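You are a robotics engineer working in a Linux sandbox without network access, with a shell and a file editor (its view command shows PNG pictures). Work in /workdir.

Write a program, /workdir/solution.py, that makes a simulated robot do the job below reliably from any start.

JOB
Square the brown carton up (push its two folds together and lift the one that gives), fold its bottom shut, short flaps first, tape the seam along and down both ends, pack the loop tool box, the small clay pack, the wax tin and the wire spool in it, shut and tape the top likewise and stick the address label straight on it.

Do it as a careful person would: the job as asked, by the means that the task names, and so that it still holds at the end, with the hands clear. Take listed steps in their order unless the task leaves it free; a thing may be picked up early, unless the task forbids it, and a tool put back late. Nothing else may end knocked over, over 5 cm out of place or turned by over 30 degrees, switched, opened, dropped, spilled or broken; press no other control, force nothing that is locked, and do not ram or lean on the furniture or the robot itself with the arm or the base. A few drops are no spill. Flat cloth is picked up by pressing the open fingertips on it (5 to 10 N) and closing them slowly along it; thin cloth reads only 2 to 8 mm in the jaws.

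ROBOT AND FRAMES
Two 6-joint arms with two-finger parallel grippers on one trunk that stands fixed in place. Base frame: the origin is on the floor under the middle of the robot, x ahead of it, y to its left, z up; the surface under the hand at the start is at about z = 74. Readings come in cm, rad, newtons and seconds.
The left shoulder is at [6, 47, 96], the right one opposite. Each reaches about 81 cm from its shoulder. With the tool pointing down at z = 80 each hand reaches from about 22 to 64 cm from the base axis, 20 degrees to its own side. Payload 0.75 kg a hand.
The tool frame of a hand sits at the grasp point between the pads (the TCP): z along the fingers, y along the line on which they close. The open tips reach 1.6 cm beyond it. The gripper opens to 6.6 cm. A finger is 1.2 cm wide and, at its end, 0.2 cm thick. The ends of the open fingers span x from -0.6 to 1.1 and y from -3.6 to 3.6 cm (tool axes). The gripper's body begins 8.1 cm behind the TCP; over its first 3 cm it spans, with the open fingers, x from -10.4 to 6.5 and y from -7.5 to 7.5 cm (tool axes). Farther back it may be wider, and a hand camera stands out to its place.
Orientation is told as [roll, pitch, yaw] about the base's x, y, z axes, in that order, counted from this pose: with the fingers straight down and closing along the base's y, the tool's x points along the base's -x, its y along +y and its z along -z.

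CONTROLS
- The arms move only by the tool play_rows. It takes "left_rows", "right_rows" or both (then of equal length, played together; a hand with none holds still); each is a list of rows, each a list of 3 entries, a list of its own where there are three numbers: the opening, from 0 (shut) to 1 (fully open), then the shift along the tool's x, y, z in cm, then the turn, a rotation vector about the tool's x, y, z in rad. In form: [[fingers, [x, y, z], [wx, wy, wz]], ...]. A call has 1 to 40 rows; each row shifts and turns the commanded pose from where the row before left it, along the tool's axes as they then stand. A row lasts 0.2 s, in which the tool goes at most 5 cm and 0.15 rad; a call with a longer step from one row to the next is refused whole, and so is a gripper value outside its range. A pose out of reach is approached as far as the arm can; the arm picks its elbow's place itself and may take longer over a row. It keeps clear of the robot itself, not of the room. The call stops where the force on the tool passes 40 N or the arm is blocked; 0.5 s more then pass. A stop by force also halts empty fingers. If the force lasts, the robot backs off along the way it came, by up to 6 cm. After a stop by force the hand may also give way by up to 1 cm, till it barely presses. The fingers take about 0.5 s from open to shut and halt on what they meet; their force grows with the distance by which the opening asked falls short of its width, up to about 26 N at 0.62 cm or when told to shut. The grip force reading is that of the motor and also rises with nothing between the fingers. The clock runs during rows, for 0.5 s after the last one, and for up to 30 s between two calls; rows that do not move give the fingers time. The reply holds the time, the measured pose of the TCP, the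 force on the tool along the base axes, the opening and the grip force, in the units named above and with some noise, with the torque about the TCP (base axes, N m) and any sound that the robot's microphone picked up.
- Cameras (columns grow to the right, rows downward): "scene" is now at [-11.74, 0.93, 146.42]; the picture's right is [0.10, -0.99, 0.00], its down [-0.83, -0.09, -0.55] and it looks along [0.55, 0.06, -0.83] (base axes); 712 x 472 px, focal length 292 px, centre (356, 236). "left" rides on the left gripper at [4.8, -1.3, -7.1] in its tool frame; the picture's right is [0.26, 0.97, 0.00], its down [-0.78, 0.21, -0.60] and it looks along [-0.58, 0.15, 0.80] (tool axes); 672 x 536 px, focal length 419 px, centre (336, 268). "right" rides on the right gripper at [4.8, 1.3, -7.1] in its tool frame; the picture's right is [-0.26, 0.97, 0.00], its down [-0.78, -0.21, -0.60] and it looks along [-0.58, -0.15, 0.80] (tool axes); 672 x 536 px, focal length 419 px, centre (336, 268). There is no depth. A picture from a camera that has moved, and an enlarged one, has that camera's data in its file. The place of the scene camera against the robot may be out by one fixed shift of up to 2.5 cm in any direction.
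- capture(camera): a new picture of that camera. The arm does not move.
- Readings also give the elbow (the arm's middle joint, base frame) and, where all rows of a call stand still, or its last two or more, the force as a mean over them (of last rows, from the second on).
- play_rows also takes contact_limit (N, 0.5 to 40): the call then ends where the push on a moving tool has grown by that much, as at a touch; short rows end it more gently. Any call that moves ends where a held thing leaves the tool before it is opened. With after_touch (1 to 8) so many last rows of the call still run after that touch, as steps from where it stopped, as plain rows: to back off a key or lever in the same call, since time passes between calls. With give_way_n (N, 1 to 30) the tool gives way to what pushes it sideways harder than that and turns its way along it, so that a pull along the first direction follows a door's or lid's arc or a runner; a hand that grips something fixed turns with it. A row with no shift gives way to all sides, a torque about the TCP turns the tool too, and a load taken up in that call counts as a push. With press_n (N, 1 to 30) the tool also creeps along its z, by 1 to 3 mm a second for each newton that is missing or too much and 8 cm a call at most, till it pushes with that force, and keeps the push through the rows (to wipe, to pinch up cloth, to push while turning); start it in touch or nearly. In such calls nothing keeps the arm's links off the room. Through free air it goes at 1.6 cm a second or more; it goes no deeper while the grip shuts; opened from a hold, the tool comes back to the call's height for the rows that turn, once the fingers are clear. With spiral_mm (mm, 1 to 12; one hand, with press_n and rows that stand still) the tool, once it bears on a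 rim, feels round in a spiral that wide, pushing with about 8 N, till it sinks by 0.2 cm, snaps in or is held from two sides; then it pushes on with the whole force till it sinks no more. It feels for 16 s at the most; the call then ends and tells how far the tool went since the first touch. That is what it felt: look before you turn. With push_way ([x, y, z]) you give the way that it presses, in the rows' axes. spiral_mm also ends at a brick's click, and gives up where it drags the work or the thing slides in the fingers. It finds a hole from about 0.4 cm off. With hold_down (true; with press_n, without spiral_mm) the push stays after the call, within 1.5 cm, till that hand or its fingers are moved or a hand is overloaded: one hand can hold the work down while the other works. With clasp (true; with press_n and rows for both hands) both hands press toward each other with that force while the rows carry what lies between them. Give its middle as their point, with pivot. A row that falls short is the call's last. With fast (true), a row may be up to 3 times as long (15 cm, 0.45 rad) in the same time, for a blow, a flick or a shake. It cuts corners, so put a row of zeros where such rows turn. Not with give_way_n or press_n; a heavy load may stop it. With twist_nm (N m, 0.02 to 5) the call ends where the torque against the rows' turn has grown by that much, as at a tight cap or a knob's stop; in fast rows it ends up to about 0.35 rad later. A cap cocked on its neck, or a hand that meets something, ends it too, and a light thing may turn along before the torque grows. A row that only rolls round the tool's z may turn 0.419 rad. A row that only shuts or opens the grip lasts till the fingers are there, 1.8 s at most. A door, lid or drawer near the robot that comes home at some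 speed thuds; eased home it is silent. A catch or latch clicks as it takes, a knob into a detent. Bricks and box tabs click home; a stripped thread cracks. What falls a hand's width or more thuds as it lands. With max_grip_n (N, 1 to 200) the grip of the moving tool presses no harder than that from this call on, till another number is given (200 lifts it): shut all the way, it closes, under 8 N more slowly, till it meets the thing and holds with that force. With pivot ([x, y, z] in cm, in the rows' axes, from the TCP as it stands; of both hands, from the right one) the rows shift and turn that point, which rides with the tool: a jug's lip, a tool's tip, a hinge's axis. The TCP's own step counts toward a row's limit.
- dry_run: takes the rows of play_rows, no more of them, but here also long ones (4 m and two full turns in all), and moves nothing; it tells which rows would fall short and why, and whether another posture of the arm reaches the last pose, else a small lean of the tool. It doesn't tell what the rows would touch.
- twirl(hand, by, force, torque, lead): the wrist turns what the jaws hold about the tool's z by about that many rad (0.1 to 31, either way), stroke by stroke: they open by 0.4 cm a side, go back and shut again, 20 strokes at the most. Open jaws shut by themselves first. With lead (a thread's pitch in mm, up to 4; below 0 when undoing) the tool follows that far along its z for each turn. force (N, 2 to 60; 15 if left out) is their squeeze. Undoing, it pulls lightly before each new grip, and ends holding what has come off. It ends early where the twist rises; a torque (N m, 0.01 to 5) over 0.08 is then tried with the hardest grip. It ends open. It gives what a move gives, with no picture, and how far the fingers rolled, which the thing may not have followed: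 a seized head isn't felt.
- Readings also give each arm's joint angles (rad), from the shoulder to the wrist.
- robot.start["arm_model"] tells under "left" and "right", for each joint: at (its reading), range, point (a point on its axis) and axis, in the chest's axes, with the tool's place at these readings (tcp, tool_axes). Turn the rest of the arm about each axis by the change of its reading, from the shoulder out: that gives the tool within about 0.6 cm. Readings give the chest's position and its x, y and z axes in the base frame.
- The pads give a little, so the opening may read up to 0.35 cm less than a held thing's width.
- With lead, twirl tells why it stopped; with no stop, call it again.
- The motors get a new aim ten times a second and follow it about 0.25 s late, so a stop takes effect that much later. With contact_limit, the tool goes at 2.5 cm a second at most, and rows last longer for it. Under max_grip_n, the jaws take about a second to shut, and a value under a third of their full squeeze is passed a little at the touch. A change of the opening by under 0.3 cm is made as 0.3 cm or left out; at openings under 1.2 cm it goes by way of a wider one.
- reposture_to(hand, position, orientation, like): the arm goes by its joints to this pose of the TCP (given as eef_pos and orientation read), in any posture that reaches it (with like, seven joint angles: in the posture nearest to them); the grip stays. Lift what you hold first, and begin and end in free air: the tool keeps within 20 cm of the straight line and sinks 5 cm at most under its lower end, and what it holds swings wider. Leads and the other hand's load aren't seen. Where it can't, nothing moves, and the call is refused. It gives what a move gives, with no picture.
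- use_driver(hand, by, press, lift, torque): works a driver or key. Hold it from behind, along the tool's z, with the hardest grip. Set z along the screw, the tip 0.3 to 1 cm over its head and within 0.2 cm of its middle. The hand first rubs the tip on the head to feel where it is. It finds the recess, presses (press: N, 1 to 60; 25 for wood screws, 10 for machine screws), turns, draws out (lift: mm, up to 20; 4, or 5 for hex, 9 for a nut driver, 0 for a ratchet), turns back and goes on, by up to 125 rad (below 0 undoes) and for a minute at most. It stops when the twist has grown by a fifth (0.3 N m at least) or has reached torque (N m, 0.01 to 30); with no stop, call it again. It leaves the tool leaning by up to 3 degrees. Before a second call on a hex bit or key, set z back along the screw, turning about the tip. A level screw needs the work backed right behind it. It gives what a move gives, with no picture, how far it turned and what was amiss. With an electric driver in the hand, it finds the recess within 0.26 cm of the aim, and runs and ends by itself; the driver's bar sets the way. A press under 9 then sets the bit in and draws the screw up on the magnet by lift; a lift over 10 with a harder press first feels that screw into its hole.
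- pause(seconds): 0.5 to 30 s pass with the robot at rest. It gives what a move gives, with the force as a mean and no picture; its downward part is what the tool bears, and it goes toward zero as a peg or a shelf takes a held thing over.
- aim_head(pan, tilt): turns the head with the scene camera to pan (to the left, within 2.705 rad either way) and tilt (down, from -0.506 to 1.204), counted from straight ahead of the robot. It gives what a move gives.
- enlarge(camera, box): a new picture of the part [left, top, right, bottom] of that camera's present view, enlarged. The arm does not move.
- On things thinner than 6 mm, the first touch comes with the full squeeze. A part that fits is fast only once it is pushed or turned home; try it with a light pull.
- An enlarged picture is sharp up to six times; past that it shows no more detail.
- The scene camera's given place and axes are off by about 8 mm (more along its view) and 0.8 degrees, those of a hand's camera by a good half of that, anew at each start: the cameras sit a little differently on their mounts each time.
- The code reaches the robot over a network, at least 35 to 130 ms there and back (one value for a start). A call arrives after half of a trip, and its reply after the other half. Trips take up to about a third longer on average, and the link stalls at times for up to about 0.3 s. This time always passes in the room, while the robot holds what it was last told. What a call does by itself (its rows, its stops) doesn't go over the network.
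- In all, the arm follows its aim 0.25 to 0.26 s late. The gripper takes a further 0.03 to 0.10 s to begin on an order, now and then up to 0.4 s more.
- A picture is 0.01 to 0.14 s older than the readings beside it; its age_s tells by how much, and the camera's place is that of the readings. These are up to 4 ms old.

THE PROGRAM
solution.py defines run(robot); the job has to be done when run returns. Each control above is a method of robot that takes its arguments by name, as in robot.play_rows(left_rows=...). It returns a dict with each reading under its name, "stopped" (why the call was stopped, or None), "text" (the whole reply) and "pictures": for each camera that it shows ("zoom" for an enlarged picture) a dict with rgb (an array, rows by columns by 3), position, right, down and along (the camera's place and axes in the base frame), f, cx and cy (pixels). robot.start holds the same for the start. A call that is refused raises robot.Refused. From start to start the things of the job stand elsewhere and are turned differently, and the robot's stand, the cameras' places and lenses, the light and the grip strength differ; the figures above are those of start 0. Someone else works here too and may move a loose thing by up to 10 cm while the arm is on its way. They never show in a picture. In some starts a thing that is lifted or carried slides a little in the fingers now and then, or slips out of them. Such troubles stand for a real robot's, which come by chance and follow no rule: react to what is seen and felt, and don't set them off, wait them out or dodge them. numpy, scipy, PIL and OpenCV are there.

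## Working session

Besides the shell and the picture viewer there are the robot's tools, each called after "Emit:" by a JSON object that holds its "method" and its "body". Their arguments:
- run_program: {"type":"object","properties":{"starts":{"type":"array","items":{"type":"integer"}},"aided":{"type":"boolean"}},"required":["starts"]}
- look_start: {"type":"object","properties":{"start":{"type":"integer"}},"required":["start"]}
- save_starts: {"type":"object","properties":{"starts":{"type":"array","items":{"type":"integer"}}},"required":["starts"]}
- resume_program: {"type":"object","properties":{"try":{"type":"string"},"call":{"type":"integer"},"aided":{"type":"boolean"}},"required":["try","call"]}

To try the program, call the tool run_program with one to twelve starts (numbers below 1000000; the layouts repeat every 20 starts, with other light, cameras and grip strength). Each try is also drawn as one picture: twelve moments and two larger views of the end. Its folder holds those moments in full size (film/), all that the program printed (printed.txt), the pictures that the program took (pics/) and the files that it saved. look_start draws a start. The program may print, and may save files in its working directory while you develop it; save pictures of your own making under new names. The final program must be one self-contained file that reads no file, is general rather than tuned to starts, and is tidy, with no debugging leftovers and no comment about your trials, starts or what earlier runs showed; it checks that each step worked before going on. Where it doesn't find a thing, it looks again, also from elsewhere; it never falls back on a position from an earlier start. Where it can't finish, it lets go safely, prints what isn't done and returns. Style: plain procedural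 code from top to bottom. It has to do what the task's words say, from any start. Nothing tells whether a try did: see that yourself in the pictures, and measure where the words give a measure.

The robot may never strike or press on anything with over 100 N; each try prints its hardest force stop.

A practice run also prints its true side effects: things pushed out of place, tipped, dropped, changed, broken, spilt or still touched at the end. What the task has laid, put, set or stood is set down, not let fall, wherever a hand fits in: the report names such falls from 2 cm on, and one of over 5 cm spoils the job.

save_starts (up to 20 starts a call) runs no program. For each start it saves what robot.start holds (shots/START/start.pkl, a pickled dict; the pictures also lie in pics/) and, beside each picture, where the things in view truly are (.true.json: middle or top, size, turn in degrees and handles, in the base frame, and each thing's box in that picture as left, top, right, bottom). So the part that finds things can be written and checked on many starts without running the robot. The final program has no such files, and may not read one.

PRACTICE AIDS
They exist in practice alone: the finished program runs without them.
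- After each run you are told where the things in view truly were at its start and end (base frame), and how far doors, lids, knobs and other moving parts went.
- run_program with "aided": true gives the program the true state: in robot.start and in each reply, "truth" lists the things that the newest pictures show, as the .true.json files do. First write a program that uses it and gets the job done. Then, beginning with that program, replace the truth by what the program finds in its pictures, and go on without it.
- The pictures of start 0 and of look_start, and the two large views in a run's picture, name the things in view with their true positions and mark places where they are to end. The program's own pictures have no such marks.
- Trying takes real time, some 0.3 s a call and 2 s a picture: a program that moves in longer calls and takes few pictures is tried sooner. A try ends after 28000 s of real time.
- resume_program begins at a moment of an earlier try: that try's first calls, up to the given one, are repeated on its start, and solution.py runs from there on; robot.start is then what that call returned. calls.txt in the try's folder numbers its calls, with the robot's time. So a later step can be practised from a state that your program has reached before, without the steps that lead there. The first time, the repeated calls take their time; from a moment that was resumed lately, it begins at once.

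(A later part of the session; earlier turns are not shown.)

```bash
cd /workdir; cat dev/hooks.py; cat v/stub.py; cat resume.txt
```

```text
from dbg import *
import vision,job,front,back
from back import *
N={'loop tool box':'loop tool box','clay pack':'small clay pack','wire spool':'wire spool','wax tin':'wax tin','label':'address label','gun':'red tape gun'}
RB=[None]
def save(shot,tag,draw=lambda im:0):
    name=f'{RB[0].n:04d}_{tag}'.replace(' ','')
    keep({k:v for k,v in shot.items() if k!='colours'},name); im=shot['rgb'][:,:,::-1].copy(); draw(im)
    os.makedirs('o',exist_ok=True); cv2.imwrite(f'o/{name}.jpg',im)
def DEBUG(robot,tag,*a,**k):
    robot=RB[0]; n=f'[{robot.n}]'
    if tag=='item':
        name,q,shot,*more=a; base=name.replace(' there',''); t=S['things'].get('handle' if base=='gun' else base); tr=T.get(N[base])
        log(n,name,f'{q:.2f}',*[f'{x:.2f}' for x in more],t and vec(*t[:3]).round(1),tr and t and ('err',(vec(*t[:2])-tr['centre'][:2]).round(1),round((t[2]-tr['yaw']+45)%90-45)))
        if 'tool' in shot or q<.6: save(shot,name,lambda im:t and cv2.polylines(im,[cv2.convexHull(project(shot,solid(t,7.5*(base=='label'))).astype(np.int32))],True,(255,255,0)))
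    elif tag=='carton':
        s,e,b,shot=a; d={''.join(w[0] for w in m[13:].replace(' flap','').split()):round(t['now']) for m,t in T.items() if 'now' in t and 'carton' in m}
        log(n,'carton',s.round(1),f'{e:.2f} {b:.2f}',' '.join(f'{k}{v}' for k,v in d.items() if k[1]!='w' or k=='lw'))
        save(shot,'carton',lambda im:[cv2.circle(im,(int(u),int(v)),1,(255,255,0),-1) for u,v in carton_edges(shot,carton_panels(s,S.get('stance','lying')))[0]])
    elif tag in('grasp','goal','note'): log(n,tag,*[np.round(x,1) if not isinstance(x,str) else x for x in a])
    elif tag=='packed': save(a[1],'packed'); log('packed',a[0],round(a[2],3),{n:round(covered(a[1],np.float32(colours(a[1])[v[3]]>.5),[solid((*S['carton'][:3],14,19,0,4),4)])[1],3) for n,v in PACKING.items()},T.get(N[a[0]],{}).get('centre'))
    elif tag=='gun':
        m,shots,fits=a; x,sc=max(fits,key=lambda f:f[1]); place,stn=x[:3],x[3:].round(); p,R=gun_pose(place,*stn); tr=T.get('red tape gun')
        log(n,'gun',f'{m:.2f}',stn,place.round(1),'next',round(max([f[1] for f in fits if f[0][4]!=stn[1] or abs(f[0][3]-stn[0])>20],default=0)/(sc+1e-6),2),*(('err',(p+R@vec(-4.68,1.57,-.6)-tr['centre']).round(1),tr['yaw'],tr.get('tilt')) if tr else ()))
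        for shot in shots: save(shot,'gun'+'SH'['tool' in shot],lambda im:[cv2.polylines(im,[cv2.convexHull(np.clip(project(shot,p+part@R.T),-3000,3000).astype(np.int32))],True,(255,255,0)) for part in GUN])
    elif tag=='gunfilm':
        if S.get('gunfilm'): save(close_up(robot,vec(50,-45,TABLE+14),26),'film')
    elif tag=='lay':
        if S.get('gunfilm'):
            log('   lay',pose('right')[0].round(0),'e',(pose('right')[0]-S['right']['aim'][0]).round(1),'F',force('right').round(0),width('right'))
            if S['gun stance'][1]==90 and (S['right']['aim'][0][2]<88 or 95<S['right']['aim'][0][2]<98): save(close_up(robot,vec(50,-45,TABLE+14),26),'film')
    elif tag=='tint':
        shot,points,across,v=a; log(n,'note tint',v.round(1)); shot['pts']=(points,across)
        save(shot,'tint',lambda im:[cv2.circle(im,(int(u),int(v)),2,(255,255,0),-1) for o in(-1.2,0,1.2) for u,v in project(shot,points+o*across)])
    elif tag=='picture': save(a[0],'pic')
    elif tag=='label': save(a[0],'lab'); tr=T.get('address label'); k=T.get('brown carton'); log(n,'label true',tr and (tr['centre'],tr['yaw']),k and k['yaw'])
    elif tag=='film': save(close_up(robot,a[0],16),'film'); tr=T.get('address label'); log(n,'film',tr and (tr['centre'],tr['yaw']))
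    elif tag=='mishap':
        log(n,'MISHAP',a[0]); st(n+' at',*HANDS); log('where',' < '.join(f'{f.name}:{f.lineno}' for f in traceback.extract_tb(a[0].__traceback__)[:0:-1] if f.name not in('play','send','move','shift','g')))
        if 'overview' in S: save(close_up(robot,vec(40,0,TABLE+8),34),'mishap')
    elif tag=='tape':
        r=roller_place(box_at(S['carton']),0); r=roller_place(box_at(S['carton']),pried()*(-1 if r[0]>15 and r[2]<0 else 1))
        log(n,'tape',a[0] if isinstance(a[0],str) else a[0][:3].round(1),'r',r.round(1),'F',force('right').round(0),'L',force('left').round(0),'w',width('right'),'q',joints('right').round(1),S['read']['right_grasp_force'])
        if S.get('film'):
            c,u,w=box_at(S['carton']); save(take(robot,'right'),'g'); save(close_up(robot,c+r[0]*u-11*u+4*UP,16),'t'); g=T.get('red tape gun'); k=T.get('brown carton inside')
            if g and k: log('   true gun',(np.array([u,w,UP])@(vec(*g['centre'])-c)+vec(11.35,0,0)).round(1),g['yaw'],'carton',(np.array([u,w,UP])@(vec(*k['top'])-c)).round(1),k['yaw'],'roll',(np.array([u,w,UP])@(pose('right')[0]+pose('right')[1]@SLANT.T@ROLL-c)+vec(11.35,0,0)).round(1),'handle',g.get('handles') and (np.array([u,w,UP])@(vec(*g['handles'][0])-c)+vec(11.35,0,0)).round(1),'tilt',g.get('tilt'),'tcp',(np.array([u,w,UP])@(pose('right')[0]-c)+vec(11.35,0,0)).round(1))

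    elif tag=='width': log('width',width(a[0])) if abs(width(a[0])-.3)>.12 else 0
    elif k.get('quiet'): pass
    else: st(f'{n} {tag}',*a) if a else None
vision.DEBUG=job.DEBUG=front.DEBUG=back.DEBUG=DEBUG
def drive(robot,steps=None,until=99,count=99,again=False,**more):
    steps=steps or STEPS; first_step=0
    if robot.start.get('time_s',1)!=0:
        cks=[(int(k),pickle.load(open(f'/workdir/runs/{src}/ck_{k}.pkl','rb'))) for src,k,*_ in map(str.split,open('/workdir/resume.txt').read().strip().split('\n'))]
        k,(n,state,t,tt)=min(cks,key=lambda c:abs(c[1][1]['read']['time_s']-robot.start['time_s'])); first_step=k+1-again
        robot=Counter(robot,n); S.clear(); S.update(state,heard=[]); T.update(t); TT.update(tt)
    else:
        robot=Counter(robot); begin(robot); T.update({t['name']:t for t in robot.start.get('truth',[])}); TT.update(T)
        S['variant']=int(robot.start['left_eef_pos'][0]*100)%2
    RB[0]=robot; S.update(more); until=min(until,first_step+count-1)
    try:
        for k,step in list(enumerate(steps))[first_step:until+1]:
            S['step']=k; ok=persist(robot,*step)
            pickle.dump((robot.n,S,T,TT),open(f'ck_{k}.pkl','wb')); pickle.dump(REC,open('rec.pkl','wb'))
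            log('==','done' if ok else 'FAILED',k,step[0],'tries',S['attempt']+1,'call',robot.n,'t',S['read']['time_s'],*(('gun',TT['red tape gun']['centre'][:2],TT['red tape gun']['yaw']) if k in(1,7,17) and 'red tape gun' in TT else ()))
            if not ok: print('FAILED',step[0]); break
    except Exception:
        log(traceback.format_exc()); print('EXC',traceback.format_exc()[-300:])
def drop(robot):
    rng=np.random.default_rng(int(S['read']['time_s']*10)); take_gun(robot); box=box_at(S['carton'])
    if rng.random()<.7:
        path=line(S['right']['aim'],roller_pose(box,*[(-8,7,-8),(-5,-5,-32)][rng.integers(2)])[:2]); play(robot,{'right':path[:rng.integers(1,len(path)+1)]})
    hold('right',None); grip(robot,'right',1,4); recover(robot); log('dropped'); return True
DROP=('drop',drop,2)
import sys; sys.path.insert(0,'/workdir/dev')
from hooks import *
def run(robot): drive(robot)
135_start180 2
135_start120 8
135_start140 8
135_start180 8
```

```bash
cd /workdir && sed -n 1,112p dev/job.py; sed -n 338,497p dev/job.py
```

```text
from vision import *

SIDE = {'left': 1, 'right': -1}
LEFT = vec(0, 1, 0)
ABEAM = rz(8) @ LEFT
AJAR, HOLD, SEAM = 0.12, 18, 22.7
LONG_FLAP = {'left': NEAR, 'right': FAR}
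BODY = (((-2.5, 2.5), (-7.5, 7.5), (-11, -7.8)), ((-10.4, -2), (-2.3, 2.3), (-13, -7.5)), ((2, 6.5), (-3, 3), (-11, -7.3)),
        ((-2.5, 2.5), (-3, 3), (-20, -11)))


# ---------------------------------------------------------------- poses and small moves

def lattice(*ranges, spacing=2.5):
    return np.stack(np.meshgrid(*[np.linspace(a, b, 1 + int(np.ceil((b - a) / spacing))) for a, b in ranges]), -1).reshape(-1, 3)


BODY_POINTS = np.vstack([lattice(*part) for part in BODY])


def hull(p, R, opening):
    """Points all over a hand."""
    fingers = [(0.25 + x * (0.85 + 0.05 * k), side * (3.3 * opening + y * (0.3 + 0.2 * k)), 1.56 - k)
               for k in range(0, 9, 2) for x in (-1, 1) for side in (-1, 1) for y in (0, 1)]
    return p + np.vstack([BODY_POINTS, fingers]) @ R.T


def at(point, R, *opening):
    """The pose that puts the fingertips at a point."""
    return (point - R @ TIP, R, *opening)


def leaning(toward, degrees, x):
    """The tool pointing down, with its wrist leant toward a side."""
    c, s = cos_sin(degrees)
    return axes(-s * np.asarray(toward) - c * UP, x=x)


def through(keys, count=5):
    """Points on the straight lines from key to key."""
    return [point for a, b in zip(keys, keys[1:]) for point in np.linspace(a, b, count + 1)[1:]]


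def approach(robot, hand, p, R, opening, by):
    """Comes to a pose from a point a little off it."""
    S[hand]['grip'] = opening
    swing(robot, hand, p + by, R)
    move(robot, hand, p, step=1.5)
    settle(robot, hand)


def withdraw(robot, hand, back, up):
    shift(robot, hand, up * UP - back * S[hand]['aim'][1][:, 2])


def let_go(robot, hand):
    hold(hand, None)
    grip(robot, hand, 0.5, 3)
    withdraw(robot, hand, 7, 1)


def path_merit(hand, path, *ignored):
    """Above zero where a hand can follow a path clear of the table, the things on it and the robot's own deck."""
    points = np.array([hull(p, R, 0.8) for p, R in path])
    height, points = points[:, :len(BODY_POINTS), 2].min() - TABLE, np.vstack(points)
    room = min(height, clearance(points, others(*ignored)), np.maximum(points[:, 0] - 18, points[:, 2] - 85).min())
    return min(room, 12 * ease(hand, path), 2)


def drag(robot, hand, name, way):
    """Presses on a thing that cannot be gripped where it lies, and draws it over the table."""
    def pressing(lean, facing, share=0, height=0, push=0):
        return *at(top + share * way + height * UP, leaning(near, lean, facing * np.cross(near, UP))), 0, -push * UP

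    top = vec(*S['things'][name][:2], TABLE + S['things'][name][6]) - 0.6 * unit(way)
    near = unit((SHOULDER[hand] - top) * vec(1, 1, 0))
    lean, facing = max(product(range(0, 70, 10), (1, -1)), key=lambda style: path_merit(
        hand, [pressing(*style, *key)[:2] for key in ((0, 10), (0, 0), (1, 0))], name, 'handle') - 0.01 * style[0])
    DEBUG(robot, 'note', 'draw', lean, facing, way)
    approach(robot, hand, *pressing(lean, facing, 0, 2)[:3], 12 * UP + lean / 10 * near)
    keys = [(0, 2, 0), (0, -0.2, 0), (0, -0.2, 7), (0.5, -0.2, 7), (1, -0.2, 7), (1, 0, 0), (1, 14, 0)]
    play(robot, {hand: [pressing(lean, facing, *key) for key in through(keys, 6)]})


def pinch_flap(robot, hand):
    hold(hand, 'flap', 0.1)
    grip(robot, hand, 0, 4)
    DEBUG(None, 'width', hand)
    if width(hand) > 0.75:
        raise Mishap(f'the {hand} hand has more than a flap in it')


# ---------------------------------------------------------------- looking round
# A box is the middle of the carton's upper hinges, the direction along its seam to the left and that across it, away from the robot.

def look_for(robot, name, find, places):
    """Seeks a thing round each of some places (x, y, radius): from the head, then from a hand held high near by."""
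    park(robot, *HANDS)
    for x, y, radius in places:
        if find(close_up(robot, vec(x, y, TABLE + 2), radius + 6), (x, y), radius):
            return
    for x, y, radius in places:
        hand = 'left' if y > -12 else 'right'
        swing(robot, hand, vec(np.clip(x - 18, 24, 40), y + 4 * SIDE[hand], 108), DOWN)
        shot = take(robot, hand)
        park(robot, hand)
        if find(shot, (x, y), radius):
            return
    raise Mishap(f'the {name} was not found')


def box_at(place):
# The hand grips the gun's handle at a slant to the gun's axes.

ROLLER, GUN_LOAD = vec(-18.5, -3.17, -0.7), (3.8, vec(-9.1, 1.4, -2.3))
HANDLE_END, SLANT = vec(-3.2, 0, -1.3), ry(12)
ASIDE = (0, 0.7, -0.7)


def gun_facing(yaw, pitch, lean):
    c, s = cos_sin(lean)
    return rz(yaw) @ ry(pitch) @ axes([1, 0, 0], x=[0, s, c])


def gun_rising(place, slid=0):
    """The way from the gun lying on its side to the gun held upright; the table bears it till it stands on its nose."""
    path = [gun_pose(place)]
    handle, yaw = path[0][0], place[2]
    for turned, pitch, lean, dx, dy in through([(-90, 90, -90, 0, 0), (-63, 50, -75, 4, -1), (-40, 20, -42, 9, -1)], 10):
        R = gun_facing(yaw + turned, pitch, lean)
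        z, p = R[2], handle + rz(yaw - 5) @ vec(dx, dy, 0)
        flat = vec(z[0], z[1], 0) / (np.hypot(z[0], z[1]) + 0.02)
        p[2] = TABLE + 0.2 - min((c - r * flat - 2.7 * np.sign(z[2]) * UP) @ z for c, r in ((ROLLER - 1.5 * UP, 1.9), (ROLL, 5.4)))
        path.append((p, R))
    return [(p + slid * R[:, 0], R @ SLANT) for p, R in path + [(path[-1][0] + vec(-3, 0, 14), gun_facing(-25, 5, -15))]]


def sight_gun(robot):
    """Brings the right hand over the gun, following it if it has been moved."""
    for _ in range(4):
        known, S['right']['grip'] = S['gun'], 0.8
        swing(robot, 'right', placed(vec(-15.9, -2.6, 17.3), known), rz(known[2]) @ DOWN)
        if not find_gun([take(robot, 'right')], known, 12, [(0, 0)], known[2] + np.arange(-36, 37, 12)):
            break
        if np.linalg.norm((S['gun'] - known)[:2]) < 1.5:
            return
    raise Mishap('the tape gun is not where it was')


def look_for_gun(robot):
    """Seeks the gun from the head and, since one view may deceive, from the right hand high above it."""
    park(robot, *HANDS)
    head, S['right']['grip'] = close_up(robot, vec(50, -46, TABLE + 3), 31), 1
    for x, y, _ in (spot_roll(head, (50, -46), 22), (58, -28, 0), (42, -40, 0), (45, -62, 0)):
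        swing(robot, 'right', vec(np.clip(x - 14, 26, 42), y, 112), ry(8) @ DOWN)
        above = take(robot, 'right')
        park(robot, 'right')
        if find_gun([above, head], (x, y), 15):
            return
    raise Mishap('the tape gun was not found')


def lifting_gun(along, facing, lean):
    """The way down to a point of the gun's handle, and from there up till the gun hangs by it."""
    p, R = gun_pose(S['gun'], *S['gun stance'])
    x = np.cross(UP, -R[:, 2] if S['gun stance'][1] == 90 else R[:, 1])
    point, gripping = p + R @ vec(along, 0, -0.5), leaning(x, lean, facing * x)
    point[2] = max(point[2], TABLE + 2.3)
    out = (point - SHOULDER['right'])[:2]
    top = vec(*(SHOULDER['right'][:2] + unit(out) * np.clip(np.linalg.norm(out), 28, 46)), TABLE + 25 + along)
    return [(point + 18 * UP, gripping), (point, gripping), (point + 8 * UP, gripping), (top, axes(-UP, x=facing * x))]


def laying_gun(along, facing, turned):
    """The way on which the hanging gun is lowered onto its plate, and from there clear of it.

    Taken on edge, it is lowered onto its roll and tipped over till it will settle on its plate."""
    def lowered(raised, rolled, up, back=0):
        p, R = gun_pose(beyond(place, 0, rolled / 12), raised, rolled)
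        tool = turn(np.radians(rolled - start) * x) @ leaning(x, raised / 2, facing * x)
        return p + R @ vec(along, 0, -0.5) + up * UP - back * tool[:, 2], tool

    place, start = S['gun home'] + turned * UP, S['gun stance'][1] % 180
    x = -rz(place[2])[:, 0]
    keys = [(80, start, 5), (80, start, 1), *[(raised, start, 0) for raised in (65, 50, 35, 18, 0)]]
    keys += [*[(0, rolled, 0) for rolled in (78, 65, 50, 35)], (0, 35, 1.5, 4)] if start else [(0, 0, 0, 14)]
    return [lowered(*key) for key in keys]


def lay_gun(robot):
    hanging, *down, clear = S['laying']
    shift(robot, 'right', max(0, hanging[0][2] - S['right']['aim'][0][2]) * UP)
    swing(robot, 'right', *hanging)
    DEBUG(robot, 'gunfilm')
    for point in down:
        move(robot, 'right', *point, step=1)
        DEBUG(robot, 'lay', 'right')
    hold('right', None)
    grip(robot, 'right', 0.8, 4)
    move(robot, 'right', *clear, step=1)
    shift(robot, 'right', 8 * UP)


def replace_gun(robot):
    """Lifts the gun by its handle, so that it swings down and hangs, and lays it in its place; or first drags it within reach."""
    def merit(along, facing, lean, turned):
        lifting, laying = lifting_gun(along, facing, lean), laying_gun(along, facing, turned)
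        worst = min(path_merit('right', lifting, 'handle'), path_merit('right', laying, 'roll', 'handle'))
        return worst - 0.01 * abs(lean) - 0.015 * abs(turned) + 0.06 * along

    choices = product((6, 2.5), (1, -1), (-30, -15, 0, 15, 30), (-35, -15, 0, 15, 35))
    along, facing, lean, turned = max(choices, key=lambda choice: merit(*choice))
    DEBUG(robot, 'note', 'replace', along, facing, lean, turned, merit(along, facing, lean, turned))
    if merit(along, facing, lean, turned) < -0.7:
        return drag(robot, 'right', 'roll', (S['gun home'] - S['gun']) * vec(1, 1, 0) + 6 * rz(S['gun'][2])[:, 0])
    (_, (p, R), *up), S['laying'] = lifting_gun(along, facing, lean), laying_gun(along, facing, turned)
    approach(robot, 'right', p + 4 * UP, R, 0.8, 14 * UP)
    move(robot, 'right', p, step=1)
    hold('right', "gun's handle", 1.5)
    grip(robot, 'right', 0, 4)
    DEBUG(robot, 'gripped', 'right')
    for point in up:
        move(robot, 'right', *point, step=1)
    lay_gun(robot)


def tidy_gun(robot):
    """Sets the gun right if it has fallen or lies astray; done when it lies ready to be taken."""
    look_for_gun(robot)
    off = S['gun'] - S['gun home']
    ready = S['gun stance'] == (0, 0) and np.hypot(*off[:2]) < 4 and abs((off[2] + 180) % 360 - 180) < 20
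    if not ready:
        replace_gun(robot)
    return ready


def take_gun(robot):
    sight_gun(robot)
    (p, R), *path, upright = gun_rising(S['gun'])
    approach(robot, 'right', p + 4 * UP, R, 0.8, 8 * UP)
    move(robot, 'right', p, step=1)
    hold('right', 'tape gun', 1.6)
    S.update(slant=ry(8), slid=0)
    grip(robot, 'right', 0, 4)
    if width('right') > 2.9:
        hold('right', None)
        raise Mishap('the tape gun is not held by its handle')
    play(robot, {'right': path})
    S['right'].update(load=GUN_LOAD, contact=S['slant'].T @ ROLLER)
    move(robot, 'right', *upright)


def lift_gun(robot, box):
    """Raises the gun and takes it back over the carton, where the left arm is not in its way."""
    along, _, height = roller_place(box, 0)
    keys = [(SEAM + 4.2, -4, 22), (SEAM + 5.2, 1, 10), (SEAM + 4.2, 7, 0)] if along > SEAM - 3 and height < 0 else [(along, 7.5, 0)]
    for key in (keys + [(0, 8, 0), (-8, 7, -8)]) * int(along > -6):
        move(robot, 'right', *roller_pose(box, *key)[:2], step=1.5)


def return_gun(robot):
    move(robot, 'right', *gun_rising(S['gun home'], S['slid'])[-1])
    sense_gun(robot, 9)
    *path, _ = gun_rising(S['gun home'], S['slid'])
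    move(robot, 'right', *path[-1])
    S['right'].update(load=None, contact=TIP)
    play(robot, {'right': path[::-1]})
    hold('right', None)
    grip(robot, 'right', 0.8, 3)
    shift(robot, 'right', 12 * UP)
```

```bash
cd /workdir && cat dev/motion.py
```

```text
import re
from contextlib import suppress
from functools import partial
from itertools import product

import cv2
import numpy as np
from scipy.ndimage import map_coordinates
from scipy.optimize import least_squares
from scipy.spatial.transform import Rotation as Rot
from scipy.stats import theilslopes

HANDS = ('left', 'right')
TABLE = 74.0
UP = np.array([0.0, 0.0, 1.0])
DOWN = np.diag([-1.0, 1.0, -1.0])
SHOULDER = {'left': np.array([6.0, 47.0, 96.0]), 'right': np.array([6.0, -47.0, 96.0])}
PARK = {'left': np.array([25.0, 55.0, 110.0]), 'right': np.array([25.0, -55.0, 110.0])}
SIGN = {'left': -1, 'right': 1}
Q_LOW = np.array([-3.054, -1.815, 0.035, -3.054, -1.8326, -3.054])
Q_HIGH = np.array([3.054, 1.2217, 3.1067, 3.054, 2.199, 3.054])
HAND_LENGTH = 19.97
TIP = np.array([0.25, 0.0, 1.56])
STIFFNESS = np.array([140.0, 290.0, 450.0, 65.0, 180.0, 20.0])
SAG = np.radians([0.0, 0.19, 0.075, 0.55, 0.25, 0.0])
FRICTION = np.radians([0.17, 0.35, 0.25, 0.26, 0.22, 0.18])
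LOAD_FRICTION = np.radians([0.0, 0.085, 0.06, 0.0, 0.0, 0.0])
S = {}


class Mishap(Exception):
    """Something did not go as planned; the step may be tried again."""


# ---------------------------------------------------------------- geometry

def first(row):
    return row[0]


def vec(*v):
    return np.array(v, float)


def unit(v):
    return np.asarray(v, float) / np.linalg.norm(v)


def turn(v):
    return Rot.from_rotvec(np.asarray(v, float)).as_matrix()


def rotvec(R):
    return Rot.from_matrix(R).as_rotvec()


def cos_sin(degrees):
    return np.cos(np.radians(degrees)), np.sin(np.radians(degrees))


def rx(degrees):
    c, s = cos_sin(degrees)
    return np.array([[1, 0, 0], [0, c, -s], [0, s, c]])


def ry(degrees):
    c, s = cos_sin(degrees)
    return np.array([[c, 0, s], [0, 1, 0], [-s, 0, c]])


def rz(degrees):
    c, s = cos_sin(degrees)
    return np.array([[c, -s, 0], [s, c, 0], [0, 0, 1]])


def axes(z, x=None, y=None):
    """The rotation with the given z axis whose x (or y) axis is nearest to the given one."""
    z = unit(z)
    if x is None:
        x = np.cross(y, z)
    x = unit(np.asarray(x, float) - z * np.dot(x, z))
    return np.stack([x, np.cross(z, x), z], 1)


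# ---------------------------------------------------------------- the arms

def links(hand, q):
    """Joint axes, elbow, wrist and the tool's axes."""
    s, d = SIGN[hand], np.degrees(q)
    upper = rz(s * d[0]) @ ry(d[1])
    fore = upper @ ry(d[2])
    rolled = fore @ rz(s * d[3])
    R = rolled @ ry(d[4]) @ rz(s * d[5])
    elbow = SHOULDER[hand] + upper @ vec(6, 0, 30)
    hinges = np.array([s * UP, upper[:, 1], upper[:, 1], s * fore[:, 2], rolled[:, 1], s * R[:, 2]])
    return hinges, elbow, elbow + 30 * fore[:, 2], R


def fk(hand, q):
    _, _, wrist, R = links(hand, q)
    return wrist + HAND_LENGTH * R[:, 2], R


def ik(hand, p, R, flip=1):
    """Joint angles for a pose, with the wrist bent to the side given by flip."""
    s = SIGN[hand]
    w = np.asarray(p) - HAND_LENGTH * R[:, 2] - SHOULDER[hand]
    upper, kink = np.hypot(6, 30), np.arctan2(6, 30)
    c = np.clip((w @ w - upper ** 2 - 900) / (60 * upper), -1, 1)
    bend = np.arccos(c)
    q0 = np.arctan2(w[1], w[0])
    q1 = np.arctan2(np.hypot(w[0], w[1]), w[2]) - np.arctan2(30 * np.sin(bend), upper + 30 * c) - kink
    M = (rz(np.degrees(q0)) @ ry(np.degrees(q1 + bend + kink))).T @ R
    return vec(s * q0, q1, bend + kink, s * np.arctan2(flip * M[1, 2], flip * M[0, 2]),
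               flip * np.arccos(np.clip(M[2, 2], -1, 1)), s * np.arctan2(flip * M[2, 1], -flip * M[2, 0]))


def slack(q):
    """How far a posture is from the joints' ends, the stretched arm and the straight wrist."""
    return min((q - Q_LOW).min(), (Q_HIGH - q).min(), q[2] - 0.45, abs(q[4]) - 0.15, 2.0 - q[4])


def ease(hand, path, flip=1):
    """The least slack along a path; below zero also where the wrist would have to spin round."""
    q = np.array([ik(hand, *point[:2], flip) for point in path])
    return min(min(slack(a) for a in q), 1 - np.abs(np.diff(q, axis=0)).max(initial=0))


def leverage(hand, q, point):
    """Rows: the torque in N m at each joint for 1 N at the point."""
    hinges, elbow, wrist, _ = links(hand, q)
    roots = np.array([SHOULDER[hand], SHOULDER[hand], elbow, elbow, wrist, wrist])
    return np.cross(hinges, point - roots) / 100


def weight(hand, q):
    """The torque of the arm's own weight at each joint."""
    _, elbow, wrist, R = links(hand, q)
    parts = ((2, 7.8, 0.35 * SHOULDER[hand] + 0.65 * elbow), (3, 2.9, 0.6 * elbow + 0.4 * wrist),
             (4, 3.9, 0.2 * elbow + 0.8 * wrist), (6, 7.8, wrist + R @ vec(-1, 0, 9)))
    return -sum(load * leverage(hand, q, centre)[:, 2] * (np.arange(6) < last) for last, load, centre in parts)


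def note(reply):
    S['read'].update({key: value for key, value in reply.items() if key != 'pictures'})
    return reply


def read_pose(hand):
    r = S['read']
    return np.array(r[hand + '_eef_pos']), Rot.from_euler('xyz', r[hand + '_orientation']).as_matrix() @ DOWN


def read_joints(hand):
    return np.delete(S['read'][hand + '_joint angles'], 2)


def joints(hand):
    return read_joints(hand) + S[hand]['offset']


def pose(hand):
    return fk(hand, joints(hand))


def tip(hand):
    p, R = pose(hand)
    return p + R @ TIP


def width(hand):
    return S['read'][hand + '_width']


def begin(robot):
    S.clear()
    S.update(read={}, things={}, stance='lying')
    note(robot.start)
    for hand in HANDS:
        S[hand] = dict(offset=np.zeros(6), mount=np.zeros(6), grip=1.0)
        hold(hand, None)
        anchor(robot, hand)
        rest(hand)


def hold(hand, name, least=0):
    """Notes what a hand holds, and the width under which it has been lost."""
    S[hand].update(holds=name, least=least, load=None, contact=TIP)


def rest(hand):
    """Takes the place where the arm stands for its aim."""
    arm = S[hand]
    arm.update(aim=pose(hand), q=joints(hand), way=np.zeros(6), trim=np.zeros(6), push=np.zeros(3), strain=np.zeros(6),
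               goal=(*arm['sent'], arm['grip']))


def command(hand, q):
    """The pose to ask for so that the soft, rubbing joints come to rest at q, bearing their load and pushing as wanted."""
    arm = S[hand]
    p, R = fk(hand, q)
    strain = leverage(hand, q, p + R @ arm['contact']) @ arm['push'] / STIFFNESS
    if arm['load'] is not None:
        strain += arm['load'][0] * leverage(hand, q, p + R @ arm['load'][1])[:, 2] / STIFFNESS
    arm.update(way=np.clip(arm['way'] + (q - arm['q'] + strain - arm['strain']) / 0.004, -1, 1), q=q, strain=strain)
    torque = weight(hand, q)
    lead = arm['way'] * (FRICTION + LOAD_FRICTION * np.abs(torque)) - SAG * torque + strain + arm['trim']
    return fk(hand, q - arm['offset'] + lead)


def rebend(robot, hand, p, R, flip):
    """Goes to a pose high in free air, with the wrist bent to the given side."""
    arm, q = S[hand], ik(hand, p, R, flip) - S[hand]['offset']
    arm['sent'] = fk(hand, q)
    note(robot.reposture_to(hand=hand, position=arm['sent'][0].tolist(), like=np.insert(q, 2, 0).tolist(),
                            orientation=Rot.from_matrix(arm['sent'][1] @ DOWN.T).as_euler('xyz').tolist()))
    rest(hand)


def swing(robot, hand, p, R):
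    """Goes to a pose by the joints, through free air, never below the straight line."""
    arm = S[hand]
    start, goal = arm['q'], ik(hand, p, R, np.sign(arm['q'][4]))
    low, path = arm['aim'][0][2], []
    for t in np.linspace(0, 1, 2 + int(np.abs((goal - start) * vec(2, 2, 1.5, 1, 1, 1)).max() / 0.12))[1:]:
        place, facing = fk(hand, start + (goal - start) * t)
        place[2] = max(place[2], low + (p[2] - low) * t)
        path.append((place, facing))
    arm['trim'] = np.zeros(6)
    play(robot, {hand: path})


def park(robot, *hands):
    for hand in hands:
        if S[hand]['q'][4] < 0:
            rebend(robot, hand, PARK[hand], DOWN, 1)
        swing(robot, hand, PARK[hand], DOWN)


def line(a, b, step=2.0, angle=0.1, count=None):
    w = rotvec(a[1].T @ b[1])
    if count is None:
        count = int(max(1, np.ceil(np.linalg.norm(b[0] - a[0]) / step), np.ceil(np.linalg.norm(w) / angle)))
    return [(a[0] + (b[0] - a[0]) * t, a[1] @ turn(w * t)) for t in np.arange(1, count + 1) / count]


def play(robot, paths, **options):
    """Leads the hands along lists of poses, in step with each other; a pose may carry an opening and a push."""
    hands, goals = tuple(paths) if options else HANDS, []
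    for k in range(max(len(path) for path in paths.values())):
        for hand, path in paths.items():
            arm, point = S[hand], path[min(k, len(path) - 1)]
            arm.update(zip(('aim', 'grip', 'push'), (point[:2], *point[2:])))
            arm['goal'] = (*command(hand, ik(hand, *arm['aim'], np.sign(arm['q'][4]))), float(np.clip(arm['grip'], 0, 1)))
        goals.append({hand: S[hand]['goal'] for hand in hands})
    while goals:
        goals = goals[send(robot, goals, **options):]
        for hand in HANDS:
            if width(hand) < S[hand]['least']:
                lost = S[hand]['holds']
                hold(hand, None)
                raise Mishap(f'the {lost} is not in the {hand} hand')


def send(robot, goals, **options):
    """Plays as many goals as fit into one call and tells how many were reached."""
    trail, reached = {hand: [S[hand]['sent']] for hand in goals[0]}, []
    for k, goal in enumerate(goals):
        pieces = max(len(line(trail[hand][-1], goal[hand], 4.8, 0.145)) for hand in trail)
        reached += [k] * (pieces - 1) + [k + 1]
        for hand in trail:
            trail[hand] += [(p, R, goal[hand][2]) for p, R in line(trail[hand][-1], goal[hand], count=pieces)]
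    rows = {hand + '_rows': [[b[2], (a[1].T @ (b[0] - a[0])).tolist(), rotvec(a[1].T @ b[1]).tolist()]
                             for a, b in zip(poses, poses[1:41])] for hand, poses in trail.items()}
    reply = note(robot.play_rows(**rows, **options))
    why, last = reply['stopped'], min(40, len(reached))
    for hand in trail:
        S[hand]['sent'] = read_pose(hand) if why else trail[hand][last][:2]
    if why:
        row = re.search(r'row (\d+)', why)
        if not (row and 'left the tool' in why):
            raise Mishap(why)
        return min(reached[min(int(row[1]), last) - 1], len(goals) - 1)
    for hand in re.findall(r'(left|right) hand out of reach', reply['text']):
        anchor(robot, hand)
        if hand in trail and np.linalg.norm(S[hand]['sent'][0] - trail[hand][last][0]) > 3.5:
            raise Mishap(f'a pose is out of reach of the {hand} hand')
    return reached[last - 1]


def anchor(robot, hand):
    """Makes the commanded pose known again by sending the arm to where it stands."""
    r, S[hand]['sent'] = S['read'], read_pose(hand)
    try:
        note(robot.reposture_to(hand=hand, position=list(r[hand + '_eef_pos']), orientation=list(r[hand + '_orientation']),
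                                like=list(r[hand + '_joint angles'])))
    except robot.Refused:
        pass


def move(robot, hand, p, R=None, step=2.0):
    play(robot, {hand: line(S[hand]['aim'], (p, S[hand]['aim'][1] if R is None else R), step)})


def shift(robot, hand, d, step=2.0):
    move(robot, hand, S[hand]['aim'][0] + d, step=step)


def grip(robot, hand, opening, rows=2, **options):
    S[hand]['grip'] = opening
    play(robot, {hand: [S[hand]['aim']] * rows}, **options)


def press(robot, hand, push, rows=6):
    """Changes the force with which a hand pushes where it stands."""
    arm = S[hand]
    play(robot, {hand: [(*arm['aim'], arm['grip'], f) for f in np.linspace(arm['push'], push, rows + 1)[1:]]})


def settle(robot, *hands, within=0.15, times=3):
    """Trims the commands till the hands stand at their aims."""
    for _ in range(times):
        off = [h for h in hands if within < np.linalg.norm(pose(h)[0] - S[h]['aim'][0]) < 4]
        if not off:
            break
        for hand in off:
            arm = S[hand]
            error = arm['q'] - joints(hand)
            worth = np.abs(error) > 0.0015
            arm['way'] = np.where(worth, np.sign(error), arm['way'])
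            arm['trim'] = arm['trim'] + error * worth
        play(robot, {hand: [S[hand]['aim']] * 2 for hand in off})
```

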